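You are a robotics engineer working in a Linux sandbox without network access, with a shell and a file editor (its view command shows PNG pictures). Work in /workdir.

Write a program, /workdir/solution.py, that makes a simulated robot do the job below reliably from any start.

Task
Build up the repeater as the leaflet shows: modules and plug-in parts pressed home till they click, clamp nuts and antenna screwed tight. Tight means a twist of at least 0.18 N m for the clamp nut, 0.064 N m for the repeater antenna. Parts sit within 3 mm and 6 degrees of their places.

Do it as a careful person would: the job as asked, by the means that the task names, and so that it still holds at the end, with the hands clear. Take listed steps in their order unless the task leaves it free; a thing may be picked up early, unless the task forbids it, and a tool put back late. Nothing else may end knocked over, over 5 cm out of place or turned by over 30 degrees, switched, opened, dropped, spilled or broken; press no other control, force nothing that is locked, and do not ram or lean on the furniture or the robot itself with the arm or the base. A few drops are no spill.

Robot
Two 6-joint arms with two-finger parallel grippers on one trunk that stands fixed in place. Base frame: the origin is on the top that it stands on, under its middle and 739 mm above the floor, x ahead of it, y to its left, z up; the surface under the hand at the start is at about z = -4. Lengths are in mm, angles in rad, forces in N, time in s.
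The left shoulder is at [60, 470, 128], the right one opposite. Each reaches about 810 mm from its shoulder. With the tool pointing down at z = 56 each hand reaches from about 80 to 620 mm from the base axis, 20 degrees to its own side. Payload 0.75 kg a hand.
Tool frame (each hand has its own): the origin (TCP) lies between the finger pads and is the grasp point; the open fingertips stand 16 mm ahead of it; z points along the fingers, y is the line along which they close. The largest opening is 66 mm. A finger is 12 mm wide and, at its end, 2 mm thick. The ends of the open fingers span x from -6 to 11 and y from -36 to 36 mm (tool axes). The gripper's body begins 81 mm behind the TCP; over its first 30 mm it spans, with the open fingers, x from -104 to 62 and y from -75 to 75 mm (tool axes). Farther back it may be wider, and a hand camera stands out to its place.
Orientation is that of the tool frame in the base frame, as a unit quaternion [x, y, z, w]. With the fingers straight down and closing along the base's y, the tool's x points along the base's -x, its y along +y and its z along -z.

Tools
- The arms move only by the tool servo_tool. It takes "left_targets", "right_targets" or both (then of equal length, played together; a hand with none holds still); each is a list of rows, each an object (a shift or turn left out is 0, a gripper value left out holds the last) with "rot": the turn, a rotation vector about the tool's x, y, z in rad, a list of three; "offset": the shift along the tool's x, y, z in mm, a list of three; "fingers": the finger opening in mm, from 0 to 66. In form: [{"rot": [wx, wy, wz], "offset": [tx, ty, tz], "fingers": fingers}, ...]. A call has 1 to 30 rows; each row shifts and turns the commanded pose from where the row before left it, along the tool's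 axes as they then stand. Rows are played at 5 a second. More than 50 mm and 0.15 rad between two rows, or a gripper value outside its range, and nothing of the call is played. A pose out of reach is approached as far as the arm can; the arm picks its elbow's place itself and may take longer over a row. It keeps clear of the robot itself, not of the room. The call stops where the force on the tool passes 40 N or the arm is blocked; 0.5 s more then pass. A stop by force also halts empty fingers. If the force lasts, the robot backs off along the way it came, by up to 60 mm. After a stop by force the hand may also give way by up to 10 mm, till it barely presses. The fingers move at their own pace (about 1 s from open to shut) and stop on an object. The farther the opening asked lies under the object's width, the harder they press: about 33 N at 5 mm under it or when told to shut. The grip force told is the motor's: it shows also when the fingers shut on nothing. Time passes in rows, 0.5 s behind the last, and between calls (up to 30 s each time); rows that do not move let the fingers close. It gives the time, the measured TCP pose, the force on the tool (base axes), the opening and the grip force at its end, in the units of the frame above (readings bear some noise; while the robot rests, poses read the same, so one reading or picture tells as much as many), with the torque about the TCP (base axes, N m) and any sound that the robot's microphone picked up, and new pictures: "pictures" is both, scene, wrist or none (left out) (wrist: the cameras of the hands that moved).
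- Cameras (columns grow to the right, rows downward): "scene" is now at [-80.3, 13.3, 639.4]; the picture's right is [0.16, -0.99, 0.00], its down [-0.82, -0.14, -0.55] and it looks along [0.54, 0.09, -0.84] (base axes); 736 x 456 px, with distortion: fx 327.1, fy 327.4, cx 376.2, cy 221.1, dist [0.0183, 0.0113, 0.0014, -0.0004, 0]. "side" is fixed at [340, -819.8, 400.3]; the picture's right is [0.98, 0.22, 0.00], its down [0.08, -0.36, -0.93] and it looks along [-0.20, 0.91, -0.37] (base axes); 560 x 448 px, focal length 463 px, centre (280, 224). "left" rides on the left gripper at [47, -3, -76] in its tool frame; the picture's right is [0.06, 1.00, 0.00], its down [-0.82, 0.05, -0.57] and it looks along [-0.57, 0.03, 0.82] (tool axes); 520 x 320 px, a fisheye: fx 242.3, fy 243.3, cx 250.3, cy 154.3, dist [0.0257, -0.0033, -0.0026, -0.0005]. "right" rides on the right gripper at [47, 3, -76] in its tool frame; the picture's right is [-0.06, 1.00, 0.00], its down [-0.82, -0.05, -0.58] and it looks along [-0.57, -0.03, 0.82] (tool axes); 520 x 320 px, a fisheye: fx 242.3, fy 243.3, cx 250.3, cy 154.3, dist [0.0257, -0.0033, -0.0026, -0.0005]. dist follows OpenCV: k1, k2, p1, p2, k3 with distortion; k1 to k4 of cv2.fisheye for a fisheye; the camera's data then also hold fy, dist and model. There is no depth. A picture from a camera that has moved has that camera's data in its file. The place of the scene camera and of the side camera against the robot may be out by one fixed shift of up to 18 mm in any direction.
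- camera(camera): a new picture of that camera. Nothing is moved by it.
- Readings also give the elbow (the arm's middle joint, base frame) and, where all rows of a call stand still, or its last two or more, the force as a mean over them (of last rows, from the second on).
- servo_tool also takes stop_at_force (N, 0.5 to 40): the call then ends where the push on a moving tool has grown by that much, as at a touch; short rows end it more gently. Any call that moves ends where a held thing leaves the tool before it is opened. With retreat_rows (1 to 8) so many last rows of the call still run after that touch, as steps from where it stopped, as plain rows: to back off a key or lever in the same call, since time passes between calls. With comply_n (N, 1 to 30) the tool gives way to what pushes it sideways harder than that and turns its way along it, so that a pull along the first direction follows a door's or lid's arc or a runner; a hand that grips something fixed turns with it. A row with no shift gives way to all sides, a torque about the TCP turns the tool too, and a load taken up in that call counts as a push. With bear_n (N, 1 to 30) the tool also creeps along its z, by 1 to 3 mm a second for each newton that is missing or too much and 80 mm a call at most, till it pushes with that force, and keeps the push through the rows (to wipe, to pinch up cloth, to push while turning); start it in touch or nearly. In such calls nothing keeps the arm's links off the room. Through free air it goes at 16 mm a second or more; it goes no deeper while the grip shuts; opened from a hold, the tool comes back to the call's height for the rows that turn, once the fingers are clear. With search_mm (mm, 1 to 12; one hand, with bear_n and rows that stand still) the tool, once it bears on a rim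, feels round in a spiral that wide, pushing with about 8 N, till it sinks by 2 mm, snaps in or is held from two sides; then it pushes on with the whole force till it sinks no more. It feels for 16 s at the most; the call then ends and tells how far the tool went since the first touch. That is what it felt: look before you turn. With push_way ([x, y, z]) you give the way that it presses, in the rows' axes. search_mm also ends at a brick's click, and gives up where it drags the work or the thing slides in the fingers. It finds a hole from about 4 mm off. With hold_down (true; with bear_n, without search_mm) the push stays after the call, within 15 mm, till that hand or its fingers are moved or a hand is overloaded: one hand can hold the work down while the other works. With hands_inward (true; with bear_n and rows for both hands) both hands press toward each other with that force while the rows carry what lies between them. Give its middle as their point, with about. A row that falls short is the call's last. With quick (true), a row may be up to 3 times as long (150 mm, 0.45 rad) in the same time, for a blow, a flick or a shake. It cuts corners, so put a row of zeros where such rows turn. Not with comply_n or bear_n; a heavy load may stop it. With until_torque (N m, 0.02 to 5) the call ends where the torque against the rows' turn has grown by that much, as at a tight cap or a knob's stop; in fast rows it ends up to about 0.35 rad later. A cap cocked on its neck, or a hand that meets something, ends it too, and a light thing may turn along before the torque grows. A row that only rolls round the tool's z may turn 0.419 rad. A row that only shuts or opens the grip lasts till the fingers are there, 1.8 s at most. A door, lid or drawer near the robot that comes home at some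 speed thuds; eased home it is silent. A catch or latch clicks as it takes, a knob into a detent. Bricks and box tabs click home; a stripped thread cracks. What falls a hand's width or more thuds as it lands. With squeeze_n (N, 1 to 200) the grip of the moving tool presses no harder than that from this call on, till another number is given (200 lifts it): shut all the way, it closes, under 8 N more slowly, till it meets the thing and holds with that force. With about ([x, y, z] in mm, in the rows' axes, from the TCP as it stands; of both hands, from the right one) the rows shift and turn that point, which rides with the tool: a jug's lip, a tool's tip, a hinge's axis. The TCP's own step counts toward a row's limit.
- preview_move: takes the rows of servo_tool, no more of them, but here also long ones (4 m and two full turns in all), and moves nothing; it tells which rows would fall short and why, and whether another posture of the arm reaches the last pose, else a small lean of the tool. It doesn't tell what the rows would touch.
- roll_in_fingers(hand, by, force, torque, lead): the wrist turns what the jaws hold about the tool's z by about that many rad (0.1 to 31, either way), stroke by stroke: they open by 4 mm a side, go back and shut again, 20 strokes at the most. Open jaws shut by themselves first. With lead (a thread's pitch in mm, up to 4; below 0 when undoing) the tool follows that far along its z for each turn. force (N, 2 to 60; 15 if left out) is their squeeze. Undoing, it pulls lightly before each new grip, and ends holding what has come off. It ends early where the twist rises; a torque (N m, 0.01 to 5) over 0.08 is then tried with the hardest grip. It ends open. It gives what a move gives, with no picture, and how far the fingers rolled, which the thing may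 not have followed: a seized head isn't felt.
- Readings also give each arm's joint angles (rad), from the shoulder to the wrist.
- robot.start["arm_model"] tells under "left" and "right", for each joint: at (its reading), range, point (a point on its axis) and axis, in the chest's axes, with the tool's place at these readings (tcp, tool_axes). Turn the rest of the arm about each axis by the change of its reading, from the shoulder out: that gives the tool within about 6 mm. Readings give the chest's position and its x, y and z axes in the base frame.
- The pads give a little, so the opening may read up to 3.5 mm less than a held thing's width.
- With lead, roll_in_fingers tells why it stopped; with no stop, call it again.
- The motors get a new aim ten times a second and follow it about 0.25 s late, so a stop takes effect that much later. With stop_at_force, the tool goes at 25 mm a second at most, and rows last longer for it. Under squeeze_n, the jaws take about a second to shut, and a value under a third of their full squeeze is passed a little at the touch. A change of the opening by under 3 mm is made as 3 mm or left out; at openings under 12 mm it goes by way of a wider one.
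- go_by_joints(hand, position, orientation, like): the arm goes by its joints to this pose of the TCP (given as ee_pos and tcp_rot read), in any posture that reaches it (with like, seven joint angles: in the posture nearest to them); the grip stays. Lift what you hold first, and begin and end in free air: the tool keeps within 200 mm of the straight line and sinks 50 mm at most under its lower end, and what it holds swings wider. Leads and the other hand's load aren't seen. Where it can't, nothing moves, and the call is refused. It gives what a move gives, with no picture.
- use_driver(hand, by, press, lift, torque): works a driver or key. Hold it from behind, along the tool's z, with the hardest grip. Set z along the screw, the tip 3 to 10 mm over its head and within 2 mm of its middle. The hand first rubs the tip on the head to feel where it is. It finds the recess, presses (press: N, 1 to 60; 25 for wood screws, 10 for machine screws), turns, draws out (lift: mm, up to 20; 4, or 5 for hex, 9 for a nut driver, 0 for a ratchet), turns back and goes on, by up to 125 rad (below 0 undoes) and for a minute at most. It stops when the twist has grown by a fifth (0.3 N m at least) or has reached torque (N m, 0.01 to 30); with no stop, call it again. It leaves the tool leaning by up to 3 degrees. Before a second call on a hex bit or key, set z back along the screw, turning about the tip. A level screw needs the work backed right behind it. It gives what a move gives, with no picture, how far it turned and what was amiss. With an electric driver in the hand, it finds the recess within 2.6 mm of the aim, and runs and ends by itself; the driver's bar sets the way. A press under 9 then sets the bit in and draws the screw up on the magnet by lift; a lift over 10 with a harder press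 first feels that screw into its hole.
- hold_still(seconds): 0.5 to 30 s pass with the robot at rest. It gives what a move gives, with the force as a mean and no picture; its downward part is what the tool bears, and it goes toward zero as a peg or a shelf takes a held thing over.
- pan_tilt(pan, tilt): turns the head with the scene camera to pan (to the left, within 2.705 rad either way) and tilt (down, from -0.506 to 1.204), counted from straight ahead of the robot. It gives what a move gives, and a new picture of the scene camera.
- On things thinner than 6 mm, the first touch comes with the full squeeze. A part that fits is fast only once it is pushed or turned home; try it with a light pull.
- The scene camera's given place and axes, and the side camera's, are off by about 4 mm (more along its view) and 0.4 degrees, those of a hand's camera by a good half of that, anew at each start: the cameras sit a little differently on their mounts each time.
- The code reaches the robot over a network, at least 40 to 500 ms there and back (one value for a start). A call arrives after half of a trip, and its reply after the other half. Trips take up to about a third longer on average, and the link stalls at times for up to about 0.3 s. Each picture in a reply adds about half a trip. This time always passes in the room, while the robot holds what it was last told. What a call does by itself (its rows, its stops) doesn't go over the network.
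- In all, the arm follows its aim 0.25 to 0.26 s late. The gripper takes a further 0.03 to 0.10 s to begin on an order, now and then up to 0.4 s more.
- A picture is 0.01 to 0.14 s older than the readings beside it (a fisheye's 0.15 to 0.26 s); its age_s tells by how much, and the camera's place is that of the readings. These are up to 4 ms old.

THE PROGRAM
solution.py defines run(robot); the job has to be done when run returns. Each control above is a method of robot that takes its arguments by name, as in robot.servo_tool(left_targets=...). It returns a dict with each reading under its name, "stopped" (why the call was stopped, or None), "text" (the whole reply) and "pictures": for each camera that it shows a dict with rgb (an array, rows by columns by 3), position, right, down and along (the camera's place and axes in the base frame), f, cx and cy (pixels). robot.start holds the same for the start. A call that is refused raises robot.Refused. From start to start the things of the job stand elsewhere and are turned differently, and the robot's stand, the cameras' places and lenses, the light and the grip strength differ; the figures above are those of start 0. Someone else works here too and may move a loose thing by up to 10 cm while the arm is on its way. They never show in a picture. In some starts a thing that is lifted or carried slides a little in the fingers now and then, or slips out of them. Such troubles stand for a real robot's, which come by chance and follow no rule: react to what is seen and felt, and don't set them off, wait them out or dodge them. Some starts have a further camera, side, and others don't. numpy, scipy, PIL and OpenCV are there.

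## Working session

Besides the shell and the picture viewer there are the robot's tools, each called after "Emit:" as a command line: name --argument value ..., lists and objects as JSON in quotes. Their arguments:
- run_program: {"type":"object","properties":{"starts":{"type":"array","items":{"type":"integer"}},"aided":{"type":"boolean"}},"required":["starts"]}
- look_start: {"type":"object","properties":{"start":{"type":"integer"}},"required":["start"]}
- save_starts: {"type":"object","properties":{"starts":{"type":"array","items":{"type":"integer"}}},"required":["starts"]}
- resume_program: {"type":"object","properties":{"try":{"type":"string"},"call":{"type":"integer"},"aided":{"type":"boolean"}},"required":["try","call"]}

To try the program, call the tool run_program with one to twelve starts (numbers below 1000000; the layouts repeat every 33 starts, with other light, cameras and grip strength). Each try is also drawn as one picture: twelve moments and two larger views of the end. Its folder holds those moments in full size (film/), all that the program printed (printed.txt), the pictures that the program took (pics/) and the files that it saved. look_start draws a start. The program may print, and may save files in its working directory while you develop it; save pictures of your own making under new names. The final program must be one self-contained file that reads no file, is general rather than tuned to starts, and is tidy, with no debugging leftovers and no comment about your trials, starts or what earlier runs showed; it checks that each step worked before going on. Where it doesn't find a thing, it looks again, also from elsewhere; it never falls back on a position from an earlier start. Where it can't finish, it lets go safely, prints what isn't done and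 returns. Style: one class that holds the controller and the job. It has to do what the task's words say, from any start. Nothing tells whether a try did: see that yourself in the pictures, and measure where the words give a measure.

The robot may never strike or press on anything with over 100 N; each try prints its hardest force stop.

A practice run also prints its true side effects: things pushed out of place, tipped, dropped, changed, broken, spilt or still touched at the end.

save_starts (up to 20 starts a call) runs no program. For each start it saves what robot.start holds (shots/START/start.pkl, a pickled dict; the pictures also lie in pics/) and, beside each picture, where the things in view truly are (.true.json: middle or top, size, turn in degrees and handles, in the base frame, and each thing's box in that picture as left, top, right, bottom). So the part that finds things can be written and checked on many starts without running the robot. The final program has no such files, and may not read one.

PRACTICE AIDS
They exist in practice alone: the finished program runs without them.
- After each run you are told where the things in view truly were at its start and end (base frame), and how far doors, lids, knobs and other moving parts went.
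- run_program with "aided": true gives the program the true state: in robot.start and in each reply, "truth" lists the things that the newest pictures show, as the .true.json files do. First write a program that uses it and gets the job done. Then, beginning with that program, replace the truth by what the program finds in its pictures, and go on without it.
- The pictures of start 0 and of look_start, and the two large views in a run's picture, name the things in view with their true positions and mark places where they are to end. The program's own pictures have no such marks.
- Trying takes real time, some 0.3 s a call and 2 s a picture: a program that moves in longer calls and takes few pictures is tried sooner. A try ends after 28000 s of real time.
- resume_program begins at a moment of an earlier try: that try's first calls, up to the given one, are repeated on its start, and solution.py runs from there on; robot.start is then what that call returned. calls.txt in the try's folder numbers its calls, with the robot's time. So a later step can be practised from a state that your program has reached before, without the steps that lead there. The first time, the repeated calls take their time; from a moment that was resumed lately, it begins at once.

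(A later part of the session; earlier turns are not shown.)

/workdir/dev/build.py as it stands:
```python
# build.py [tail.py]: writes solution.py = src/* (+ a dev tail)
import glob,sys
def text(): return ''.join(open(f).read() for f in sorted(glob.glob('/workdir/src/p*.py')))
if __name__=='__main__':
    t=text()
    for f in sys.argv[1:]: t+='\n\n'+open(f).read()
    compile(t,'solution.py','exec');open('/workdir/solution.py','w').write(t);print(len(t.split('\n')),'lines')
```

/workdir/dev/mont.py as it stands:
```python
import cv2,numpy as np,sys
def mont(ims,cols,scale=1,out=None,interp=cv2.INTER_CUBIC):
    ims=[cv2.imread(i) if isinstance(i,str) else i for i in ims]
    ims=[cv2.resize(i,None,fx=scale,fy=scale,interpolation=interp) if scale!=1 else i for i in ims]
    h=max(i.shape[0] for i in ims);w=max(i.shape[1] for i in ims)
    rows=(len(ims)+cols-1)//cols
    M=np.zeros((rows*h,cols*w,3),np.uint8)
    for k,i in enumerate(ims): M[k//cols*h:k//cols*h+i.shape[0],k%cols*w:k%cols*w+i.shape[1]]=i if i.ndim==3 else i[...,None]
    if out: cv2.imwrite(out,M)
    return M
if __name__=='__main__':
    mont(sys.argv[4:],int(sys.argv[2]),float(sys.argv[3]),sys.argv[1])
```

```bash
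cd /workdir && sed -n 1,360p src/p8_handle.py
```

```text
    # ------------------------------------------------------------ handling

    def check_grip(self, hand):
        """Finds in the last picture how the held part sits in the fingers. A single unclear picture is passed over."""
        part, tool = self.held, self.tool(hand)
        view = make_view(self.reading["pictures"][hand])
        view.pose, view.leniency = tool @ nudged(self.mounts[hand], self.state[MOUNTS[hand]]), 0.5
        result, slid = find_grip(view, part, tool, self.grips, max(self.shares[-2:]))
        self.shares.append(result.share)
        if max(self.shares[-2:]) < UNCLEAR or self.opening(hand) < 3:
            raise RuntimeError("it is not seen in the fingers")
        if result.share >= UNCLEAR:
            # The outline of the dark knob tells little of its distance.
            pose = plumbed(view, part, result.pose, tool @ self.grips[0]) if part.kind == "knob" else result.pose
            self.grip = inverse(tool) @ pose
            if slid:
                self.grips[1:] = *self.grips[1:][-1:], self.grip
        part.pose = tool @ self.grip

    def approach(self, part, hand, pose, opening):
        """Takes the tool to a pose near the part, and finds the part anew from there."""
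        self.travel(hand, joints_for(hand, pose), fingers=opening, pictures="wrist")
        view = self.last_view(hand)
        view.leniency = 0.4
        result = refit([view], part, part.pose, RESTING * 1.5, self.hiders(part))
        if result.found[0] < 0.5 * result.sought[0] - 3:
            raise RuntimeError("it is not where it was")
        if result.share > 0.5 and result.sought[0] > 10:
            part.pose = result.pose

    def pick(self, part, move):
        """Takes the part up. Grasps like this one count as a little worse from now on, so that a new attempt differs."""
        hand, grasps = move.hand, part.grasps
        alike = (grasps.poses[:, :3, 2] @ (part.twins @ move.grasp)[:, :3, 2].T).max(1) > 0.96
        grasps.costs = grasps.costs + 0.6 * (alike & (grasps.widths == move.width))
        self.approach(part, hand, part.pose @ move.grasp @ shift(z=-STANDOFF), OPEN)
        goal = part.pose @ move.grasp
        self.glide(hand, goal @ shift(z=-STANDOFF + 8), 3, fingers=min(move.width + PICK_GAPE, OPEN))
        self.trim(hand)
        self.glide(hand, goal, 6, 2)
        self.settle(hand)
        self.fingers(hand, 0)
        part.misses = part.misses + 1 if self.opening(hand) < 3 else 0
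        if part.misses > 1:
            part.ruled_out.append(place(part.pose, part.middle))
            part.pose = None
        if abs(self.opening(hand) - move.width + 1) > 4:
            raise RuntimeError("the fingers did not close on it")
        grip = inverse(self.tool(hand)) @ part.pose
        grip[1, 3] -= place(grip, move.grasp[:3, 3])[1]
        self.held, self.grip = part, grip @ inverse(move.twin)
        self.grips, self.shares = [self.grip], [0.72]
        self.glide(hand, shift(z=part.lift) @ goal, 8, 2, pictures="wrist")
        self.check_grip(hand)
        if self.shares[-1] < UNCLEAR:
            self.grope(part, hand, goal @ self.grip)
            raise RuntimeError("it has slid too far in the fingers")

    def let_go(self, hand, gape):
        """Opens the fingers by the gape and draws them back."""
        self.relax(hand, 1.0)
        part, self.held = self.held, None
        part.pose = self.tool(hand) @ self.grip
        self.fingers(hand, min(self.opening(hand) + gape + 1, OPEN))

    def put(self, part, hand, pose):
        self.travel(hand, joints_for(hand, shift(z=25) @ pose @ inverse(self.grip)), pictures="wrist")
        self.check_grip(hand)
        self.check_room(hand, pose)
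        goal = pose @ inverse(self.grip)
        self.glide(hand, shift(z=7) @ goal, 6)
        self.trim(hand)
        self.glide(hand, shift(z=-1.5) @ goal, 3)
        self.let_go(hand, PICK_GAPE)
        part.pose = pose
        self.glide(hand, goal @ shift(z=-STANDOFF), 8)

    def grope(self, part, hand, pose):
        """Lowers a part that may hang lower than is known toward a pose, and lets go once it bears on something."""
        lags = [np.inf] * 2
        for goal in between(tool_at(hand, self.goals[hand]), pose @ inverse(self.grip), 5):
            self.glide(hand, goal, 3)
            lags.append(self.lag(hand)[2])
            if lags[-1] > lags[-3] + 7:
                break
        self.let_go(hand, PICK_GAPE)
        part.pose = pose
        self.glide(hand, leaned(hand, self.tool(hand) @ shift(z=-STANDOFF)), 8)

    def lay_down(self, part, hand):
        """Sets the held part on the table, as low as its grip allows."""
        rests = turn("y", np.pi + np.arange(-75, 76, 3) * DEG) @ self.grip
        rests[:, :3, 3] -= place(rests, part.middle)
        rests[:, 2, 3] -= place(rests, part.balls[:, :3])[..., 2].min(1)
        stops, seen = self.stops_for(part, rests), self.shares[-1] >= UNCLEAR
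        tools = stops @ inverse(self.grip)
        joints = joints_for(hand, np.array([tools, shift(z=40 if seen else part.lift + 10) @ tools, tools @ shift(z=-STANDOFF)]))
        cost = (20 * place(stops, part.middle)[:, 2] / part.size.max() + 0.01 * rows_for(joints[0] - self.joints(hand))
                + 20 * np.maximum(0.2 - joint_room(joints).min(0), 0))
        order, bodies = np.argsort(cost), self.bodies(part)
        order = order[joint_room(joints[:, order]).min(0) > -0.05]
        for batch in np.array_split(order, len(order) // 100 + 1):
            good = batch[self.room_at(hand, joints[0, batch], min(self.opening(hand) + PICK_GAPE, OPEN), bodies) > -0.5]
            if len(good) and seen:
                return self.put(part, hand, stops[good[0]])
            if len(good):
                self.travel(hand, joints[1, good[0]])
                return self.grope(part, hand, stops[good[0]])
        raise RuntimeError("there is no room to set it down")

    def drag(self, part):
        """Drags a part that can't be gripped into the open, with the fingertips on its top."""
        touch, planned = self.plan_drag(part), part.pose
        hand, push = touch.hand, 15 if part.size.max() > 100 else 6
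        self.approach(part, hand, shift(z=30) @ touch.pose, touch.width)
        start = shift(*place(part.pose, part.middle)[:2] - place(planned, part.middle)[:2]) @ touch.pose
        self.glide(hand, shift(z=12) @ start, 4)
        self.trim(hand)
        self.glide(hand, shift(z=3) @ start, 3)
        self.glide(hand, start, 2, 3, push=push)
        self.glide(hand, shift(*touch.way) @ start, 4, 2, push=push)
        if self.lag(hand)[2] > -4:
            part.pose = shift(*(touch.way + self.lag(hand)[:3])[:2]) @ part.pose
        self.glide(hand, shift(*touch.way + 30 * EZ) @ start, 8)

    def find_seat(self, part, hand):
        """The part's seat, as the last picture shows it from where the hand is reckoned to be."""
        view = self.last_view(hand)
        self.register(view)
        seat = self.camera_of(view, self.state) @ inverse(view.pose) @ self.chassis() @ part.seat
        if self.held:
            self.check_grip(hand)
        hosts = [host for host in self.parts[:4] if host.seated and part.kind in PLUGS
                 and abs(host.seat[0, 3] - part.seat[0, 3]) < 30]
        if hosts:
            spread = [0.8, 0.8, 0.4, 0.003, 0.003, 0.006]
            found = [refit([view], host, seat @ inverse(part.seat) @ host.seat, spread, self.hiders(host)).pose
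                     @ inverse(host.seat) @ part.seat for host in hosts]
            seat = nudged(seat, np.mean([difference(pose, seat) for pose in found], 0))
        return seat

    def landing(self, part, hand, rim):
        """By the last picture: the seat, where the held part is from it, how high it stands and whether it is in."""
        seat = self.find_seat(part, hand)
        tool = inverse(seat) @ self.tool(hand)
        miss = step_of(tool @ self.grip)
        height = miss[2] + abs(miss[[4, 3]]) @ part.size[:2] / 2
        off = norm(miss[:2])
        if part.kind == "nut":
            entered = off < 2.6 and -3 < miss[2] - part.proud < 1.8
        elif part.kind == "antenna":
            entered = off < 4 and -3 < miss[2] - part.proud < max(5.5 - 1.5 * off, 2.7)
        else:
            play = max(5 - 1.5 * off, 2.3) if part.kind == "key" else 2.3
            entered = off < 5 and height < (rim - 6.7 if part.kind == "knob" else max(rim - 3.2, part.proud + play))
        return Record(seat=seat, miss=miss[:3], height=height, entered=entered)

    def hover(self, part, hand):
        """Brings the held part over its seat, and gives that."""
        seat = self.chassis() @ part.seat
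        self.check_room(hand, shift(z=part.lift - 15) @ seat)
        self.travel(hand, joints_for(hand, shift(z=part.lift) @ seat @ inverse(self.grip)), pictures="wrist")
        seat = self.find_seat(part, hand)
        self.check_room(hand, shift(z=part.depth + 5) @ seat)
        self.glide(hand, shift(z=part.depth + 11) @ seat @ inverse(self.grip), 8, 2, pictures="wrist")
        self.trim(hand)
        return self.find_seat(part, hand)

    def check_room(self, hand, pose):
        """Makes sure that the hand can bring the held part, as that sits in the fingers now, to a pose."""
        tool = pose @ inverse(self.grip)
        room = clearance(balls_at(tool, np.r_[HAND_BALLS, finger_balls(self.opening(hand))]), self.bodies())
        if room < -2.5 or joint_room(joints_for(hand, tool)) < -0.08:
            raise RuntimeError("it has slid too far in the fingers")

    def check_hold(self, part, hand, seat):
        """Makes sure that the part is held well enough to be seated."""
        self.check_room(hand, seat @ shift(z=part.proud))
        if clearance(np.r_[FINGER_TIP - 2 * EZ, 0][None], [(part.model, self.grip)]) > 0:
            raise RuntimeError("it hangs by its edge")

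    def insert(self, part, hand):
        """Lowers the held part into its seat. Where it lands on the rim, the next likeliest place is tried."""
        seat, rim, (dip, push) = self.hover(part, hand), part.depth, LANDINGS[part.kind]
        offsets, bias = np.stack(np.mgrid[-7:7.1:0.25, -7:7.1:0.25], -1), np.zeros(2)
        chances = (3 + norm(offsets) ** 2 / 2 + 0.6 * (offsets @ self.grip[1, :2]) ** 2) ** -2
        for _ in range(14):
            self.check_hold(part, hand, seat)
            aim = offsets.reshape(-1, 2)[ndimage.gaussian_filter(chances, 3).argmax()]
            above, near, down = seat @ shift(*aim - bias, rim + np.array([4, 3 - dip, -dip])) @ inverse(self.grip)
            self.glide(hand, above, 2)
            if part.kind == "knob":
                self.feel(hand)
            else:
                lower = shift(z=-np.clip(self.lag(hand)[2] - 1, 0, 7))
                self.glide(hand, lower @ near, 1.2)
                self.glide(hand, lower @ down, 1, 2, push=push, pictures="wrist")
            bias += 0.6 * np.clip(self.lag(hand)[:3] @ seat[:3, :2] - bias, -2.5, 2.5)
            landing = self.landing(part, hand, rim)
            if landing.entered and part.kind in PLUGS:
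                # A hand at a slant jams under a hard push; the fingertips then press the part home later.
                hardest = 31 if self.tool(hand)[2, 2] < -0.85 or part.kind == "key" else 24
                self.push_home(hand, shift(z=-max(landing.miss[2], 2)) @ self.tool(hand), 13, hardest)
                if not self.clicked:
                    self.relax(hand, 6, pictures="wrist")
                    landing = self.landing(part, hand, rim)
            # The tall key would tip over if it were let go before it clicks.
            if self.clicked or (landing.entered and (part.kind != "key" or landing.miss[2] < 2.5)):
                break
            seat, rim = landing.seat, min(max(landing.height, rim + 0.2), part.depth + (0 if part.kind == "module" else 3))
            chances *= 1 - 0.85 * np.exp(-(norm(offsets - landing.miss[:2]) / 1.1) ** 4)
            chances *= 1 - 0.3 * np.exp(-norm(offsets - aim) ** 2)
            self.relax(hand)
            self.glide(hand, shift(z=8) @ self.tool(hand), 3)
        else:
            raise RuntimeError("it does not go in")
        if part.kind not in PLUGS:
            self.sink(part, hand, landing.seat @ shift(*landing.miss[:2], part.proud) @ inverse(self.grip))
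        self.let_go(hand, SEAT_GAPE + 1)
        self.check_seat(part, hand)

    def sink(self, part, hand, pose):
        """Lowers a part that has entered its seat till it rests there, as it should at this tool pose."""
        # The ends of the dark antenna are hard to see, so it is felt whether it stands on something.
        probe = 7 * (part.kind == "antenna")
        self.glide(hand, shift(z=-probe) @ pose, 1.5, 2, push=6 if part.kind == "module" else 2)
        height = (self.tool(hand) - pose)[2, 3]
        if height > 7 or (probe and height < -probe / 2):
            raise RuntimeError("it does not come to rest in its seat")

    def feel(self, hand):
        """Lowers the held part lightly, and feels round till it sinks."""
        self.command("servo_tool", **{f"{hand}_targets": [{}] * 3}, bear_n=4, search_mm=3.5,
                     push_way=(-self.tool(hand)[2, :3]).tolist())
        self.take_aim(hand)
        self.relax(hand, 5, pictures="wrist")

    def push_home(self, hand, pose, push, hardest):
        """Pushes down toward a tool pose, harder whenever it stalls, till there is a click; gives the height left."""
        height, limit = (self.tool(hand) - pose)[2, 3], min(hardest, 32)
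        while not self.clicked and height > -4 and push < hardest and norm(self.reading[f"{hand}_contact_force"]) < limit:
            self.glide(hand, shift(z=max(height - 2, 0)) @ pose, 2, 3, push=push)
            height, before = (self.tool(hand) - pose)[2, 3], height
            push += 5 if before - height < 1.5 else 2
        return height

    def check_seat(self, part, hand):
        """Draws the open hand back, and looks whether the part stands in its seat."""
        self.glide(hand, leaned(hand, self.tool(hand) @ shift(z=-STANDOFF)), 6, 2, pictures="wrist")
        view = self.last_view(hand)
        view.leniency = 0.5
        self.register(view)
        sway = 1.5 + part.tilt * 6
        result = refit([view], part, part.pose, np.array([sway, sway, 3, part.tilt / 2, part.tilt / 2, 0.02]), self.hiders(part), 3)
        part.pose = result.pose
        if not self.clicked and not (result.share > 0.45 and self.in_seat(part)):
            raise RuntimeError("it does not stand in its seat")

    def in_seat(self, part):
        """Whether the part stands in its seat, if not yet home. The antenna's foot is hard to see, so its middle counts."""
        pose = max(inverse(self.chassis() @ part.seat) @ part.pose @ part.twins, key=lambda pose: pose[0, 0])
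        level = part.middle[2] if part.kind == "antenna" else part.top - part.size[2]
        play = {"module": 10, "antenna": 7}.get(part.kind, 5)
        off, turned = norm(place(pose, level * EZ)[:2]), step_of(pose)[3:]
        return off < 4.5 and -5 < pose[2, 3] < part.proud + play and norm(turned[:2]) < part.tilt and abs(turned[2]) < 0.25

    def press(self, part):
        """Presses a part that stands in its seat home with the shut fingertips."""
        seat = self.chassis() @ part.seat
        touch = self.plan_touch(part, seat, place(seat, min(part.top, 60) * EZ))
        if touch is None:
            raise RuntimeError("no hand can press it")
        self.travel(touch.hand, joints_for(touch.hand, shift(z=30) @ touch.pose), fingers=0)
        self.glide(touch.hand, shift(z=part.proud + 1) @ touch.pose, 3)
        height = self.push_home(touch.hand, touch.pose, 6, 50)
        self.glide(touch.hand, shift(z=30) @ touch.pose, 8)
        if not self.clicked and not -4 < height < 1:
            raise RuntimeError("it does not click")

    def roll(self, hand, angle, **options):
        """Turns the tool about its own axis."""
        count = int(abs(angle) / 0.41) + 1
        self.aims[hand], self.goals[hand] = self.aims[hand] @ turn("z", angle), self.goals[hand] + (0, 0, 0, 0, 0, angle)
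        self.command("servo_tool", **{f"{hand}_targets": [{"rot": [0, 0, angle / count]}] * count}, **options)

    def stroke(self, part, hand, pose, angle, push=0.0, **options):
        """Grips a part at a tool pose, turns it and goes back open; gives whether its twist ended the turn."""
        start = joints_for(hand, leaned(hand, pose))
        self.relax(hand, goal=start)
        self.fingers(hand, 0)
        if abs(self.opening(hand) - part.grasps.widths[0]) > 3:
            raise RuntimeError("the fingers did not close on it")
        if push:
            self.relax(hand, push, self.goals[hand])
        self.roll(hand, angle, **options)
        stop = self.reading["stopped"]
        if push and not stop:
            self.relax(hand, goal=self.goals[hand])
        self.fingers(hand, part.size[0] + PICK_GAPE)
        if stop and "torque" not in stop:
            raise RuntimeError(stop)
        if stop:
            self.take_aim(hand)
        self.roll(hand, start[5] - self.goals[hand][5])
        return bool(stop)

    def screw(self, part):
        """Runs a part down its thread and tightens it."""
        hold = shift(z=max(part.top - 24, 3.5) + FINGER_TIP[2]) @ turn("y", np.pi)
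        seat, torque = self.chassis() @ part.seat, TORQUES[part.kind]
        hand = min(HANDS, key=lambda hand: norm(seat[:3, 3] - SHOULDERS[hand]))
        start = turn("z", joints_for(hand, seat @ hold)[5] + STROKE / 2) @ shift(z=np.clip((part.pose - seat)[2, 3], 0, part.proud))
        above = leaned(hand, seat @ start @ hold @ shift(z=-STANDOFF))
        self.travel(hand, joints_for(hand, above), fingers=part.size[0] + PICK_GAPE, pictures="wrist")
        seat = self.find_seat(part, hand)
        part.pose = seat @ start
        self.glide(hand, leaned(hand, part.pose @ hold), 6, 2)
        self.settle(hand)
        for count in range(14):
            grasp = part.pose @ hold @ shift(-part.size[0] / 10)
            if (self.stroke(part, hand, part.pose @ hold, STROKE, 3.0 * (count == 0), until_torque=0.6 * torque)
                    and any(self.stroke(part, hand, grasp, 1.0, until_torque=1.05 * torque) for _ in range(4))):
                break
            part.pose[2, 3] = max(part.pose[2, 3] - PITCH * STROKE / (2 * np.pi), seat[2, 3])
        else:
            raise RuntimeError("it does not get tight")
        # A stop turns the hand back a little, so the last strokes go on till the pads slip.
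        for _ in range(3):
            self.stroke(part, hand, grasp, 0.6)
        reckoned = part.pose[2, 3]
        self.check_seat(part, hand)
        if min(reckoned, part.pose[2, 3]) > seat[2, 3] + 3.4:
            raise RuntimeError("it is tight before it is down")
```

```bash
cd /workdir && python dev/build.py && python dev/lint.py | grep -v "unused local"; wc solution.py; cp solution.py final_039.py; grep -n -i -E "open\(|truth|dbg|debug|start [0-9]|trial|run [0-9]" solution.py | head; head -60 solution.py
```

```text
2225 lines
unused top run
longest line 132
  2224  15011 121360 solution.py
527:    trials = (grid / sizes[:wide]) @ ways[:wide]
528:    score, skip = np.zeros(len(trials)), 1 + len(flow) // 170
530:        score += agreement(sight.view, line, np.tensordot(trials, flow[::skip], (1, 2)), skip)
531:    score = score / (sum(line.weights.sum() for line in lines) + 1e-9) - 0.006 * dot(trials, trials)
535:        guesses.append(trials[best])
"""Builds up the repeater as its leaflet shows.

Every thing is found by fitting the edges of a model of it to the pictures.
The same fits calibrate the arms and tell how a part sits in the fingers.
Lengths are in mm, angles in rad, forces in N; poses are 4 x 4 matrices.
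"""
import itertools
from types import SimpleNamespace as Record

import cv2
import numpy as np
from scipy import ndimage
from scipy.sparse import csgraph
from scipy.spatial.transform import Rotation


# ---------------------------------------------------------------- geometry

DEG = np.pi / 180
EX, EY, EZ = np.eye(3)


def unit(v):
    return v / (np.linalg.norm(v, axis=-1, keepdims=True) + 1e-12)


def dot(a, b):
    return (a * b).sum(-1)


def norm(v):
    return np.linalg.norm(v, axis=-1)


def wrap(angle, period=2 * np.pi):
    return (angle + period / 2) % period - period / 2


def shift(x=0.0, y=0.0, z=0.0):
    """A pose, or an array of them, that is shifted and not turned."""
    pose = np.zeros(np.broadcast(x, y, z).shape + (4, 4)) + np.eye(4)
    pose[..., 0, 3], pose[..., 1, 3], pose[..., 2, 3] = x, y, z
    return pose


def turn(axis, angle):
    """A pose, or an array of them, that is turned about the axis "x", "y" or "z"."""
    i, j = {"x": (1, 2), "y": (2, 0), "z": (0, 1)}[axis]
    pose = np.zeros(np.shape(angle) + (4, 4)) + np.eye(4)
    pose[..., i, i] = pose[..., j, j] = np.cos(angle)
    pose[..., j, i], pose[..., i, j] = np.sin(angle), -np.sin(angle)
    return pose


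def pose_of(position, axes):
    pose = np.eye(4)
    pose[:3, :3], pose[:3, 3] = axes, position
    return pose
```

Emit:
run_program --starts '[462,463,464,465,466,467,468,469,470,471,472,473]' --aided false

```text
start 462: the program ran to its end; ended at 2002 s after 808 calls; force stops 0; side effects: none; picture: runs/039_start462/film.png
truly, at the start (base frame, mm): clamp bar middle [161.0, 145.0, 17.0], turned -85.0 degrees; power module middle [397.0, 431.0, 16.0], turned -105.0 degrees; receiver module middle [53.0, 224.0, 16.0], turned -87.0 degrees; control module middle [349.0, 658.0, 16.0], turned -66.0 degrees; transmitter module middle [250.0, 441.0, 16.0], turned 163.0 degrees; orange link plug middle [68.0, -215.0, 6.0], turned -21.0 degrees; white link plug middle [44.0, 114.0, 6.0], turned 87.0 degrees; black link plug middle [518.0, -196.0, 6.0], turned -178.0 degrees; purple channel crystal middle [196.0, -341.0, 5.0], turned 0.0 degrees; teal channel crystal middle [156.0, -282.0, 5.0], turned 41.0 degrees; pink channel crystal middle [445.0, -99.0, 5.0], turned 82.0 degrees; brown channel crystal middle [174.0, -83.0, 5.0], turned 15.0 degrees; blade fuse middle [404.0, 89.0, 4.0], turned 170.0 degrees; blade fuse middle [280.0, -305.0, 4.0], turned -114.0 degrees; plan key middle [222.0, -251.0, 31.0], turned -89.0 degrees; squelch knob middle [161.0, -22.0, 9.0], turned -41.0 degrees
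truly, at the end (base frame, mm): clamp bar middle [333.0, 142.0, 77.0], turned -90.0 degrees; power module middle [286.0, 218.0, 42.0], turned -89.0 degrees; receiver module middle [287.0, 166.0, 42.0], turned -89.0 degrees; control module middle [288.0, 114.0, 47.0], turned -89.0 degrees; transmitter module middle [288.0, 62.0, 42.0], turned -89.0 degrees; orange link plug middle [239.0, 192.0, 77.0], turned 90.0 degrees; white link plug middle [239.0, 140.0, 77.0], turned 90.0 degrees; black link plug middle [240.0, 88.0, 77.0], turned -90.0 degrees; purple channel crystal middle [271.0, 166.0, 80.0], turned -90.0 degrees; teal channel crystal middle [301.0, 167.0, 80.0], turned 90.0 degrees; pink channel crystal middle [272.0, 62.0, 80.0], turned 91.0 degrees; brown channel crystal middle [302.0, 63.0, 80.0], turned 90.0 degrees; blade fuse middle [300.0, 219.0, 79.0], turned 91.0 degrees; blade fuse middle [270.0, 218.0, 78.0], turned -90.0 degrees; plan key middle [272.0, 114.0, 85.0], turned -89.0 degrees; squelch knob middle [302.0, 115.0, 81.0], turned -175.0 degrees
black link, attempt 1: it hangs by its edge
The repeater is built up.

start 463: the program ran to its end; ended at 2147 s after 823 calls; force stops 1, the hardest at 40 N; side effects: none; picture: runs/039_start463/film.png
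truly, at the start (base frame, mm): clamp bar middle [186.0, 216.0, 12.0], turned -72.0 degrees; power module middle [382.0, 532.0, 11.0], turned -4.0 degrees; receiver module middle [100.0, 240.0, 11.0], turned -174.0 degrees; control module middle [142.0, 660.0, 11.0], turned 168.0 degrees; transmitter module middle [209.0, 478.0, 11.0], turned -170.0 degrees; orange link plug middle [95.0, -58.0, 1.0], turned 165.0 degrees; white link plug middle [366.0, -244.0, 1.0], turned -155.0 degrees; black link plug middle [429.0, -244.0, 1.0], turned -148.0 degrees; purple channel crystal middle [199.0, 34.0, 0.0], turned 49.0 degrees; teal channel crystal middle [531.0, -47.0, 0.0], turned -37.0 degrees; pink channel crystal middle [449.0, 66.0, 0.0], turned 61.0 degrees; brown channel crystal middle [47.0, 93.0, 0.0], turned -49.0 degrees; blade fuse middle [478.0, -64.0, -1.0], turned 118.0 degrees; blade fuse middle [202.0, -55.0, -1.0], turned -26.0 degrees; plan key middle [284.0, -192.0, 26.0], turned -85.0 degrees; squelch knob middle [528.0, -105.0, 4.0], turned -96.0 degrees
truly, at the end (base frame, mm): clamp bar middle [364.0, 207.0, 71.0], turned -85.0 degrees; power module middle [312.0, 280.0, 37.0], turned -85.0 degrees; receiver module middle [317.0, 229.0, 37.0], turned -85.0 degrees; control module middle [322.0, 177.0, 42.0], turned -85.0 degrees; transmitter module middle [326.0, 125.0, 37.0], turned -85.0 degrees; orange link plug middle [267.0, 251.0, 72.0], turned 95.0 degrees; white link plug middle [271.0, 199.0, 72.0], turned 95.0 degrees; black link plug middle [276.0, 147.0, 72.0], turned 94.0 degrees; purple channel crystal middle [301.0, 227.0, 75.0], turned 95.0 degrees; teal channel crystal middle [331.0, 230.0, 75.0], turned 94.0 degrees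; pink channel crystal middle [310.0, 124.0, 75.0], turned 94.0 degrees; brown channel crystal middle [340.0, 126.0, 75.0], turned 94.0 degrees; blade fuse middle [296.0, 279.0, 73.0], turned -86.0 degrees; blade fuse middle [326.0, 281.0, 73.0], turned 94.0 degrees; plan key middle [306.0, 175.0, 80.0], turned 95.0 degrees; squelch knob middle [335.0, 178.0, 76.0], turned -118.0 degrees
transmitter module, attempt 1: stopped in row 8 (left hand): the force on the tool passed its limit at 40 N (the readings are from after the stop); the commanded pose is now the measured one
The repeater is built up.

start 464: the program ran to its end; ended at 2183 s after 785 calls; force stops 0; side effects: none; picture: runs/039_start464/film.png
truly, at the start (base frame, mm): clamp bar middle [138.0, 65.0, 12.0], turned -69.0 degrees; power module middle [460.0, 347.0, 11.0], turned 83.0 degrees; receiver module middle [277.0, 296.0, 11.0], turned 93.0 degrees; control module middle [430.0, 463.0, 11.0], turned -112.0 degrees; transmitter module middle [90.0, 288.0, 11.0], turned -71.0 degrees; orange link plug middle [58.0, -295.0, 1.0], turned -95.0 degrees; white link plug middle [564.0, -263.0, 1.0], turned -170.0 degrees; black link plug middle [299.0, -399.0, 1.0], turned 11.0 degrees; purple channel crystal middle [392.0, -54.0, 1.0], turned -9.0 degrees; teal channel crystal middle [110.0, -98.0, 1.0], turned -150.0 degrees; pink channel crystal middle [471.0, -353.0, 1.0], turned 29.0 degrees; brown channel crystal middle [26.0, -169.0, 1.0], turned -37.0 degrees; blade fuse middle [112.0, -249.0, 0.0], turned -135.0 degrees; blade fuse middle [454.0, -263.0, 0.0], turned -178.0 degrees; plan key middle [222.0, -339.0, 26.0], turned -89.0 degrees; squelch knob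 middle [478.0, -198.0, 4.0], turned -59.0 degrees
truly, at the end (base frame, mm): clamp bar middle [330.0, 54.0, 72.0], turned -89.0 degrees; power module middle [284.0, 130.0, 37.0], turned -89.0 degrees; receiver module middle [285.0, 78.0, 37.0], turned -89.0 degrees; control module middle [286.0, 26.0, 42.0], turned -89.0 degrees; transmitter module middle [286.0, -26.0, 37.0], turned -89.0 degrees; orange link plug middle [236.0, 104.0, 72.0], turned -89.0 degrees; white link plug middle [237.0, 52.0, 73.0], turned -90.0 degrees; black link plug middle [238.0, 0.0, 73.0], turned -90.0 degrees; purple channel crystal middle [269.0, 78.0, 75.0], turned 91.0 degrees; teal channel crystal middle [299.0, 79.0, 75.0], turned 91.0 degrees; pink channel crystal middle [270.0, -26.0, 76.0], turned 91.0 degrees; brown channel crystal middle [300.0, -25.0, 76.0], turned 91.0 degrees; blade fuse middle [268.0, 130.0, 73.0], turned -88.0 degrees; blade fuse middle [298.0, 131.0, 73.0], turned 91.0 degrees; plan key middle [270.0, 26.0, 81.0], turned -89.0 degrees; squelch knob middle [300.0, 27.0, 76.0], turned -165.0 degrees
The repeater is built up.

start 465: the program ran to its end; ended at 1916 s after 778 calls; force stops 0; side effects: none; picture: runs/039_start465/film.png
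truly, at the start (base frame, mm): clamp bar middle [198.0, 48.0, 16.0], turned -99.0 degrees; power module middle [450.0, 425.0, 15.0], turned 76.0 degrees; receiver module middle [242.0, 276.0, 15.0], turned -147.0 degrees; control module middle [264.0, 432.0, 15.0], turned -109.0 degrees; transmitter module middle [425.0, 286.0, 15.0], turned -59.0 degrees; orange link plug middle [321.0, -224.0, 22.0], turned -87.0 degrees; white link plug middle [185.0, -259.0, 5.0], turned 29.0 degrees; black link plug middle [192.0, -139.0, 5.0], turned -176.0 degrees; purple channel crystal middle [631.0, -196.0, 5.0], turned -91.0 degrees; teal channel crystal middle [251.0, -247.0, 5.0], turned 151.0 degrees; pink channel crystal middle [283.0, -388.0, 5.0], turned 138.0 degrees; brown channel crystal middle [550.0, -189.0, 5.0], turned 159.0 degrees; blade fuse middle [252.0, -317.0, 4.0], turned 91.0 degrees; blade fuse middle [500.0, -52.0, 4.0], turned 175.0 degrees; plan key middle [328.0, -343.0, 30.0], turned -87.0 degrees; squelch knob middle [463.0, -384.0, 8.0], turned -60.0 degrees
truly, at the end (base frame, mm): clamp bar middle [423.0, 53.0, 76.0], turned -87.0 degrees; power module middle [373.0, 127.0, 41.0], turned -87.0 degrees; receiver module middle [376.0, 76.0, 41.0], turned -87.0 degrees; control module middle [379.0, 24.0, 46.0], turned -87.0 degrees; transmitter module middle [381.0, -28.0, 41.0], turned -87.0 degrees; orange link plug middle [327.0, 99.0, 76.0], turned 93.0 degrees; white link plug middle [329.0, 47.0, 76.0], turned 93.0 degrees; black link plug middle [332.0, -5.0, 76.0], turned 93.0 degrees; purple channel crystal middle [360.0, 75.0, 79.0], turned 93.0 degrees; teal channel crystal middle [390.0, 76.0, 79.0], turned 93.0 degrees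; pink channel crystal middle [365.0, -29.0, 79.0], turned 94.0 degrees; brown channel crystal middle [395.0, -28.0, 79.0], turned 93.0 degrees; blade fuse middle [358.0, 126.0, 77.0], turned 93.0 degrees; blade fuse middle [388.0, 128.0, 77.0], turned 93.0 degrees; plan key middle [363.0, 22.0, 84.0], turned -85.0 degrees; squelch knob middle [393.0, 24.0, 80.0], turned -126.0 degrees
The repeater is built up.

start 466: the program ran to its end; ended at 2125 s after 809 calls; force stops 0; side effects: none; picture: runs/039_start466/film.png
truly, at the start (base frame, mm): clamp bar middle [225.0, 92.0, 8.0], turned -92.0 degrees; power module middle [269.0, 552.0, 7.0], turned 141.0 degrees; receiver module middle [93.0, 270.0, 7.0], turned 145.0 degrees; control module middle [420.0, 265.0, 7.0], turned 95.0 degrees; transmitter module middle [437.0, 389.0, 7.0], turned -152.0 degrees; orange link plug middle [574.0, -272.0, -3.0], turned -179.0 degrees; white link plug middle [169.0, -47.0, -3.0], turned 93.0 degrees; black link plug middle [328.0, -90.0, -3.0], turned 163.0 degrees; purple channel crystal middle [489.0, -19.0, -3.0], turned 43.0 degrees; teal channel crystal middle [569.0, -191.0, -3.0], turned -88.0 degrees; pink channel crystal middle [194.0, -126.0, -3.0], turned 107.0 degrees; brown channel crystal middle [190.0, -276.0, -3.0], turned -47.0 degrees; blade fuse middle [141.0, 85.0, -4.0], turned -114.0 degrees; blade fuse middle [167.0, -188.0, -4.0], turned -31.0 degrees; plan key middle [331.0, -323.0, 22.0], turned -86.0 degrees; squelch knob middle [570.0, -339.0, 0.0], turned 73.0 degrees
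truly, at the end (base frame, mm): clamp bar middle [418.0, 73.0, 68.0], turned 94.0 degrees; power module middle [367.0, 148.0, 33.0], turned -85.0 degrees; receiver module middle [371.0, 97.0, 33.0], turned -86.0 degrees; control module middle [375.0, 45.0, 38.0], turned -86.0 degrees; transmitter module middle [378.0, -7.0, 33.0], turned -86.0 degrees; orange link plug middle [321.0, 119.0, 68.0], turned 94.0 degrees; white link plug middle [325.0, 67.0, 68.0], turned 94.0 degrees; black link plug middle [329.0, 15.0, 68.0], turned 95.0 degrees; purple channel crystal middle [355.0, 95.0, 71.0], turned 93.0 degrees; teal channel crystal middle [385.0, 98.0, 71.0], turned 94.0 degrees; pink channel crystal middle [362.0, -8.0, 71.0], turned 95.0 degrees; brown channel crystal middle [392.0, -6.0, 71.0], turned 94.0 degrees; blade fuse middle [381.0, 149.0, 69.0], turned 94.0 degrees; blade fuse middle [351.0, 148.0, 70.0], turned 94.0 degrees; plan key middle [359.0, 44.0, 76.0], turned -86.0 degrees; squelch knob middle [389.0, 46.0, 72.0], turned 12.0 degrees
The repeater is built up.

start 467: the program ran to its end; ended at 1759 s after 747 calls; force stops 0; side effects: none; picture: runs/039_start467/film.png
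truly, at the start (base frame, mm): clamp bar middle [214.0, 54.0, 8.0], turned -77.0 degrees; power module middle [375.0, 366.0, 21.0], turned -100.0 degrees; receiver module middle [170.0, 283.0, 7.0], turned 8.0 degrees; control module middle [395.0, 510.0, 7.0], turned 68.0 degrees; transmitter module middle [326.0, 252.0, 7.0], turned -10.0 degrees; orange link plug middle [600.0, -335.0, -3.0], turned 26.0 degrees; white link plug middle [216.0, -162.0, -3.0], turned -76.0 degrees; black link plug middle [140.0, -4.0, -3.0], turned 39.0 degrees; purple channel crystal middle [159.0, -212.0, -3.0], turned 110.0 degrees; teal channel crystal middle [523.0, -183.0, -3.0], turned -109.0 degrees; pink channel crystal middle [127.0, -332.0, -3.0], turned -27.0 degrees; brown channel crystal middle [295.0, -422.0, -3.0], turned 114.0 degrees; blade fuse middle [432.0, -114.0, -4.0], turned 68.0 degrees; blade fuse middle [471.0, -21.0, -4.0], turned -81.0 degrees; plan key middle [301.0, -349.0, 22.0], turned -87.0 degrees; squelch knob middle [515.0, -285.0, 0.0], turned -50.0 degrees
truly, at the end (base frame, mm): clamp bar middle [398.0, 45.0, 68.0], turned -88.0 degrees; power module middle [349.0, 121.0, 33.0], turned -87.0 degrees; receiver module middle [351.0, 69.0, 33.0], turned -87.0 degrees; control module middle [353.0, 17.0, 38.0], turned -88.0 degrees; transmitter module middle [356.0, -35.0, 33.0], turned -87.0 degrees; orange link plug middle [302.0, 93.0, 68.0], turned 92.0 degrees; white link plug middle [304.0, 41.0, 68.0], turned 93.0 degrees; black link plug middle [306.0, -11.0, 68.0], turned 93.0 degrees; purple channel crystal middle [335.0, 69.0, 71.0], turned 93.0 degrees; teal channel crystal middle [365.0, 70.0, 71.0], turned 93.0 degrees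; pink channel crystal middle [340.0, -35.0, 71.0], turned 93.0 degrees; brown channel crystal middle [370.0, -34.0, 71.0], turned 93.0 degrees; blade fuse middle [363.0, 123.0, 70.0], turned 93.0 degrees; blade fuse middle [333.0, 120.0, 69.0], turned 93.0 degrees; plan key middle [337.0, 17.0, 76.0], turned -87.0 degrees; squelch knob middle [367.0, 18.0, 72.0], turned 57.0 degrees
The repeater is built up.

start 468: the program ran to its end; ended at 1855 s after 764 calls; force stops 0; side effects: none; picture: runs/039_start468/film.png
truly, at the start (base frame, mm): clamp bar middle [180.0, 45.0, 10.0], turned -88.0 degrees; power module middle [181.0, 276.0, 9.0], turned -49.0 degrees; receiver module middle [394.0, 243.0, 23.0], turned -94.0 degrees; control module middle [248.0, 498.0, 9.0], turned 165.0 degrees; transmitter module middle [479.0, 353.0, 9.0], turned -58.0 degrees; orange link plug middle [95.0, -320.0, -1.0], turned -132.0 degrees; white link plug middle [506.0, -228.0, -1.0], turned 113.0 degrees; black link plug middle [343.0, -114.0, -1.0], turned 175.0 degrees; purple channel crystal middle [128.0, -149.0, -1.0], turned -174.0 degrees; teal channel crystal middle [150.0, -307.0, -1.0], turned -67.0 degrees; pink channel crystal middle [441.0, -53.0, -1.0], turned 86.0 degrees; brown channel crystal middle [52.0, -94.0, -1.0], turned 172.0 degrees; blade fuse middle [442.0, -270.0, -2.0], turned -73.0 degrees; blade fuse middle [91.0, -228.0, -2.0], turned -90.0 degrees; plan key middle [231.0, -341.0, 24.0], turned -93.0 degrees; squelch knob middle [224.0, -181.0, 20.0], turned 56.0 degrees
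truly, at the end (base frame, mm): clamp bar middle [368.0, 43.0, 70.0], turned -93.0 degrees; power module middle [327.0, 123.0, 35.0], turned -93.0 degrees; receiver module middle [324.0, 71.0, 35.0], turned -93.0 degrees; control module middle [321.0, 19.0, 40.0], turned -93.0 degrees; transmitter module middle [318.0, -33.0, 35.0], turned -93.0 degrees; orange link plug middle [277.0, 99.0, 70.0], turned 87.0 degrees; white link plug middle [275.0, 47.0, 70.0], turned 88.0 degrees; black link plug middle [272.0, -5.0, 70.0], turned 87.0 degrees; purple channel crystal middle [308.0, 72.0, 73.0], turned 85.0 degrees; teal channel crystal middle [338.0, 70.0, 73.0], turned 86.0 degrees; pink channel crystal middle [302.0, -32.0, 73.0], turned 87.0 degrees; brown channel crystal middle [332.0, -34.0, 73.0], turned 87.0 degrees; blade fuse middle [311.0, 124.0, 71.0], turned 87.0 degrees; blade fuse middle [341.0, 122.0, 71.0], turned 87.0 degrees; plan key middle [304.0, 20.0, 78.0], turned 87.0 degrees; squelch knob middle [335.0, 18.0, 74.0], turned 97.0 degrees
The repeater is built up.

start 469: the program ran to its end; ended at 1926 s after 800 calls; force stops 0; side effects: none; picture: runs/039_start469/film.png
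truly, at the start (base frame, mm): clamp bar middle [231.0, 76.0, 15.0], turned -89.0 degrees; power module middle [399.0, 345.0, 14.0], turned 88.0 degrees; receiver module middle [481.0, 118.0, 14.0], turned -176.0 degrees; control module middle [229.0, 511.0, 14.0], turned -136.0 degrees; transmitter module middle [221.0, 355.0, 14.0], turned 116.0 degrees; orange link plug middle [601.0, -219.0, 4.0], turned 177.0 degrees; white link plug middle [234.0, -399.0, 4.0], turned 5.0 degrees; black link plug middle [143.0, 31.0, 4.0], turned 122.0 degrees; purple channel crystal middle [131.0, -34.0, 3.0], turned 73.0 degrees; teal channel crystal middle [168.0, 169.0, 3.0], turned 50.0 degrees; pink channel crystal middle [407.0, -381.0, 3.0], turned 87.0 degrees; brown channel crystal middle [193.0, -66.0, 3.0], turned -170.0 degrees; blade fuse middle [217.0, -121.0, 2.0], turned -159.0 degrees; blade fuse middle [159.0, -188.0, 2.0], turned -136.0 degrees; plan key middle [307.0, -327.0, 29.0], turned -87.0 degrees; squelch knob middle [211.0, -334.0, 7.0], turned 119.0 degrees
truly, at the end (base frame, mm): clamp bar middle [405.0, 67.0, 74.0], turned -88.0 degrees; power module middle [356.0, 144.0, 39.0], turned -87.0 degrees; receiver module middle [358.0, 92.0, 39.0], turned -87.0 degrees; control module middle [361.0, 40.0, 45.0], turned -87.0 degrees; transmitter module middle [363.0, -12.0, 40.0], turned -87.0 degrees; orange link plug middle [310.0, 115.0, 75.0], turned 92.0 degrees; white link plug middle [312.0, 63.0, 75.0], turned 92.0 degrees; black link plug middle [314.0, 12.0, 75.0], turned 92.0 degrees; purple channel crystal middle [343.0, 91.0, 78.0], turned 93.0 degrees; teal channel crystal middle [372.0, 92.0, 78.0], turned 92.0 degrees; pink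 channel crystal middle [347.0, -13.0, 78.0], turned 93.0 degrees; brown channel crystal middle [377.0, -12.0, 78.0], turned 93.0 degrees; blade fuse middle [370.0, 144.0, 75.0], turned 92.0 degrees; blade fuse middle [340.0, 143.0, 75.0], turned 93.0 degrees; plan key middle [344.0, 39.0, 83.0], turned -87.0 degrees; squelch knob middle [375.0, 40.0, 79.0], turned -17.0 degrees
The repeater is built up.

start 470: the program ran to its end; ended at 2524 s after 918 calls; force stops 0; side effects: none; picture: runs/039_start470/film.png
truly, at the start (base frame, mm): clamp bar middle [220.0, 192.0, 10.0], turned -89.0 degrees; power module middle [405.0, 482.0, 23.0], turned -81.0 degrees; receiver module middle [76.0, 301.0, 9.0], turned 79.0 degrees; control module middle [277.0, 615.0, 9.0], turned -53.0 degrees; transmitter module middle [389.0, 355.0, 9.0], turned 99.0 degrees; orange link plug middle [572.0, -132.0, -1.0], turned 126.0 degrees; white link plug middle [448.0, -324.0, -1.0], turned 179.0 degrees; black link plug middle [109.0, -135.0, -1.0], turned -135.0 degrees; purple channel crystal middle [188.0, -240.0, -1.0], turned 149.0 degrees; teal channel crystal middle [98.0, 50.0, -1.0], turned 1.0 degrees; pink channel crystal middle [212.0, -78.0, -1.0], turned -114.0 degrees; brown channel crystal middle [136.0, -292.0, -1.0], turned -43.0 degrees; blade fuse middle [176.0, 24.0, -2.0], turned 6.0 degrees; blade fuse middle [450.0, 11.0, -2.0], turned 129.0 degrees; plan key middle [295.0, -271.0, 24.0], turned -86.0 degrees; squelch knob middle [238.0, -33.0, 2.0], turned -174.0 degrees
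truly, at the end (base frame, mm): clamp bar middle [385.0, 125.0, 70.0], turned 93.0 degrees; power module middle [335.0, 201.0, 35.0], turned -87.0 degrees; receiver module middle [338.0, 149.0, 35.0], turned -87.0 degrees; control module middle [341.0, 97.0, 40.0], turned -87.0 degrees; transmitter module middle [344.0, 45.0, 35.0], turned -87.0 degrees; orange link plug middle [289.0, 173.0, 70.0], turned 93.0 degrees; white link plug middle [292.0, 121.0, 70.0], turned 93.0 degrees; black link plug middle [295.0, 69.0, 70.0], turned 93.0 degrees; purple channel crystal middle [322.0, 148.0, 73.0], turned 93.0 degrees; teal channel crystal middle [352.0, 150.0, 73.0], turned 92.0 degrees; pink channel crystal middle [328.0, 45.0, 73.0], turned 93.0 degrees; brown channel crystal middle [358.0, 46.0, 73.0], turned 94.0 degrees; blade fuse middle [349.0, 202.0, 71.0], turned 93.0 degrees; blade fuse middle [319.0, 200.0, 71.0], turned -86.0 degrees; plan key middle [325.0, 96.0, 78.0], turned 93.0 degrees; squelch knob middle [355.0, 98.0, 74.0], turned 34.0 degrees
right clamp nut, attempt 1: stopped in row 2 (left hand): the held thing left the tool; the commanded pose is now the measured one
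rear fuse, attempt 1: it does not stand in its seat
purple crystal, attempt 1: it hangs by its edge
The repeater is built up.

start 471: the program ran to its end; ended at 1855 s after 760 calls; force stops 0; side effects: none; picture: runs/039_start471/film.png
truly, at the start (base frame, mm): clamp bar middle [239.0, 106.0, 13.0], turned -94.0 degrees; power module middle [251.0, 333.0, 12.0], turned 61.0 degrees; receiver module middle [437.0, 247.0, 26.0], turned -98.0 degrees; control module middle [272.0, 496.0, 12.0], turned 28.0 degrees; transmitter module middle [474.0, 384.0, 12.0], turned 51.0 degrees; orange link plug middle [109.0, -328.0, 2.0], turned 127.0 degrees; white link plug middle [126.0, -117.0, 2.0], turned -65.0 degrees; black link plug middle [202.0, -104.0, 2.0], turned 68.0 degrees; purple channel crystal middle [213.0, -285.0, 1.0], turned 68.0 degrees; teal channel crystal middle [255.0, -409.0, 1.0], turned -47.0 degrees; pink channel crystal middle [539.0, -450.0, 1.0], turned -39.0 degrees; brown channel crystal middle [657.0, -238.0, 1.0], turned 51.0 degrees; blade fuse middle [573.0, -390.0, 0.0], turned -155.0 degrees; blade fuse middle [44.0, -97.0, 0.0], turned 174.0 degrees; plan key middle [281.0, -346.0, 27.0], turned -93.0 degrees; squelch knob middle [213.0, -236.0, 5.0], turned 55.0 degrees
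truly, at the end (base frame, mm): clamp bar middle [419.0, 28.0, 73.0], turned 87.0 degrees; power module middle [378.0, 108.0, 38.0], turned -93.0 degrees; receiver module middle [376.0, 56.0, 38.0], turned -93.0 degrees; control module middle [373.0, 4.0, 43.0], turned -93.0 degrees; transmitter module middle [370.0, -48.0, 38.0], turned -93.0 degrees; orange link plug middle [329.0, 84.0, 73.0], turned 88.0 degrees; white link plug middle [326.0, 32.0, 73.0], turned 88.0 degrees; black link plug middle [324.0, -20.0, 73.0], turned 87.0 degrees; purple channel crystal middle [360.0, 57.0, 76.0], turned 88.0 degrees; teal channel crystal middle [390.0, 55.0, 76.0], turned 87.0 degrees; pink channel crystal middle [354.0, -47.0, 76.0], turned 87.0 degrees; brown channel crystal middle [384.0, -49.0, 76.0], turned 87.0 degrees; blade fuse middle [392.0, 107.0, 74.0], turned 87.0 degrees; blade fuse middle [362.0, 108.0, 74.0], turned 87.0 degrees; plan key middle [356.0, 5.0, 81.0], turned -93.0 degrees; squelch knob middle [387.0, 3.0, 77.0], turned -127.0 degrees
The repeater is built up.

start 472: the program ran to its end; ended at 1989 s after 788 calls; force stops 0; side effects: none; picture: runs/039_start472/film.png
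truly, at the start (base frame, mm): clamp bar middle [208.0, 29.0, 11.0], turned -73.0 degrees; power module middle [209.0, 261.0, 10.0], turned 18.0 degrees; receiver module middle [514.0, 363.0, 10.0], turned 100.0 degrees; control module middle [422.0, 517.0, 10.0], turned 107.0 degrees; transmitter module middle [341.0, 400.0, 10.0], turned -106.0 degrees; orange link plug middle [484.0, -2.0, 0.0], turned -65.0 degrees; white link plug middle [157.0, -146.0, 0.0], turned -80.0 degrees; black link plug middle [347.0, -391.0, 0.0], turned 2.0 degrees; purple channel crystal middle [98.0, -282.0, -1.0], turned -142.0 degrees; teal channel crystal middle [253.0, -236.0, -1.0], turned 3.0 degrees; pink channel crystal middle [598.0, -265.0, -1.0], turned 75.0 degrees; brown channel crystal middle [442.0, -109.0, -1.0], turned 88.0 degrees; blade fuse middle [598.0, -196.0, -2.0], turned -159.0 degrees; blade fuse middle [406.0, -398.0, -2.0], turned -16.0 degrees; plan key middle [306.0, -339.0, 25.0], turned -90.0 degrees; squelch knob middle [549.0, -198.0, 3.0], turned 82.0 degrees
truly, at the end (base frame, mm): clamp bar middle [421.0, 51.0, 70.0], turned -90.0 degrees; power module middle [376.0, 129.0, 36.0], turned -90.0 degrees; receiver module middle [376.0, 77.0, 36.0], turned -90.0 degrees; control module middle [376.0, 25.0, 41.0], turned -91.0 degrees; transmitter module middle [376.0, -27.0, 36.0], turned -90.0 degrees; orange link plug middle [328.0, 103.0, 71.0], turned 89.0 degrees; white link plug middle [328.0, 51.0, 71.0], turned 90.0 degrees; black link plug middle [328.0, -1.0, 71.0], turned 90.0 degrees; purple channel crystal middle [360.0, 77.0, 74.0], turned 90.0 degrees; teal channel crystal middle [390.0, 76.0, 74.0], turned 90.0 degrees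; pink channel crystal middle [360.0, -27.0, 74.0], turned 90.0 degrees; brown channel crystal middle [390.0, -28.0, 74.0], turned 90.0 degrees; blade fuse middle [390.0, 129.0, 72.0], turned 89.0 degrees; blade fuse middle [360.0, 128.0, 72.0], turned 89.0 degrees; plan key middle [360.0, 24.0, 79.0], turned -90.0 degrees; squelch knob middle [390.0, 24.0, 75.0], turned 46.0 degrees
power module, attempt 1: stopped in row 9 (left hand): the held thing left the tool; the commanded pose is now the measured one
The repeater is built up.

start 473: the program ran to its end; ended at 1795 s after 707 calls; force stops 0; side effects: none; picture: runs/039_start473/film.png
truly, at the start (base frame, mm): clamp bar middle [224.0, 25.0, 14.0], turned -86.0 degrees; power module middle [459.0, 239.0, 13.0], turned 6.0 degrees; receiver module middle [310.0, 372.0, 13.0], turned -109.0 degrees; control module middle [485.0, 434.0, 13.0], turned 151.0 degrees; transmitter module middle [139.0, 306.0, 13.0], turned -14.0 degrees; orange link plug middle [102.0, -238.0, 3.0], turned -172.0 degrees; white link plug middle [478.0, -13.0, 3.0], turned 108.0 degrees; black link plug middle [258.0, -240.0, 3.0], turned 91.0 degrees; purple channel crystal middle [486.0, -72.0, 2.0], turned 75.0 degrees; teal channel crystal middle [201.0, -196.0, 2.0], turned 68.0 degrees; pink channel crystal middle [182.0, -269.0, 2.0], turned 172.0 degrees; brown channel crystal middle [214.0, -145.0, 2.0], turned 71.0 degrees; blade fuse middle [124.0, 49.0, 1.0], turned 108.0 degrees; blade fuse middle [135.0, -73.0, 1.0], turned -102.0 degrees; plan key middle [320.0, -358.0, 28.0], turned -86.0 degrees; squelch knob middle [232.0, -395.0, 6.0], turned -178.0 degrees
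truly, at the end (base frame, mm): clamp bar middle [404.0, 40.0, 73.0], turned 94.0 degrees; power module middle [353.0, 114.0, 39.0], turned -86.0 degrees; receiver module middle [357.0, 62.0, 39.0], turned -86.0 degrees; control module middle [361.0, 10.0, 44.0], turned -86.0 degrees; transmitter module middle [365.0, -42.0, 39.0], turned -86.0 degrees; orange link plug middle [307.0, 84.0, 74.0], turned 95.0 degrees; white link plug middle [311.0, 32.0, 74.0], turned 94.0 degrees; black link plug middle [315.0, -19.0, 74.0], turned 95.0 degrees; purple channel crystal middle [341.0, 61.0, 77.0], turned 94.0 degrees; teal channel crystal middle [371.0, 63.0, 77.0], turned 96.0 degrees; pink channel crystal middle [349.0, -43.0, 77.0], turned 94.0 degrees; brown channel crystal middle [379.0, -41.0, 77.0], turned 94.0 degrees; blade fuse middle [337.0, 113.0, 76.0], turned 94.0 degrees; blade fuse middle [367.0, 115.0, 75.0], turned 94.0 degrees; plan key middle [345.0, 8.0, 82.0], turned -86.0 degrees; squelch knob middle [375.0, 11.0, 78.0], turned -20.0 degrees
The repeater is built up.
```

```bash
cd /workdir && ls runs/039_start462 && cat dev/ends.py && cd dev && python ends.py 039
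```

```text
calls.txt
film
film.png
pics
printed.txt
solution.py
# ends.py BATCH: last wrist picture of each run (after screwing the antenna)
import sys,glob,os,cv2,numpy as np
from mont import mont
T=[]
for r in sorted(glob.glob(f'/workdir/runs/{sys.argv[1]}_*')):
    f=max(glob.glob(r+'/pics/*.png'),key=lambda f:int(os.path.basename(f).split('_')[0])) if len(sys.argv)>2 else sorted(glob.glob(r+'/film/*'))[11]
    im=cv2.imread(f)
    if len(sys.argv)<3:
        h=cv2.cvtColor(im,cv2.COLOR_BGR2HSV);m=np.float32((h[...,1]>110)&(h[...,2]>50));m[:,int(m.shape[1]*.68):]=0
        y,x=np.unravel_index(cv2.blur(m,(110,60)).argmax(),m.shape);im=cv2.resize(im[max(y-55,0):y+55,max(x-85,0):x+90],None,fx=2,fy=2,interpolation=cv2.INTER_CUBIC)
    else:im=cv2.resize(im,None,fx=.67,fy=.67,interpolation=cv2.INTER_AREA)
    im=np.uint8(255*(im/255)**.75);cv2.putText(im,r[-3:],(3,14),0,.5,(0,255,255),1);T.append(im)
mont(T,4,out='/workdir/v/a.png')
```

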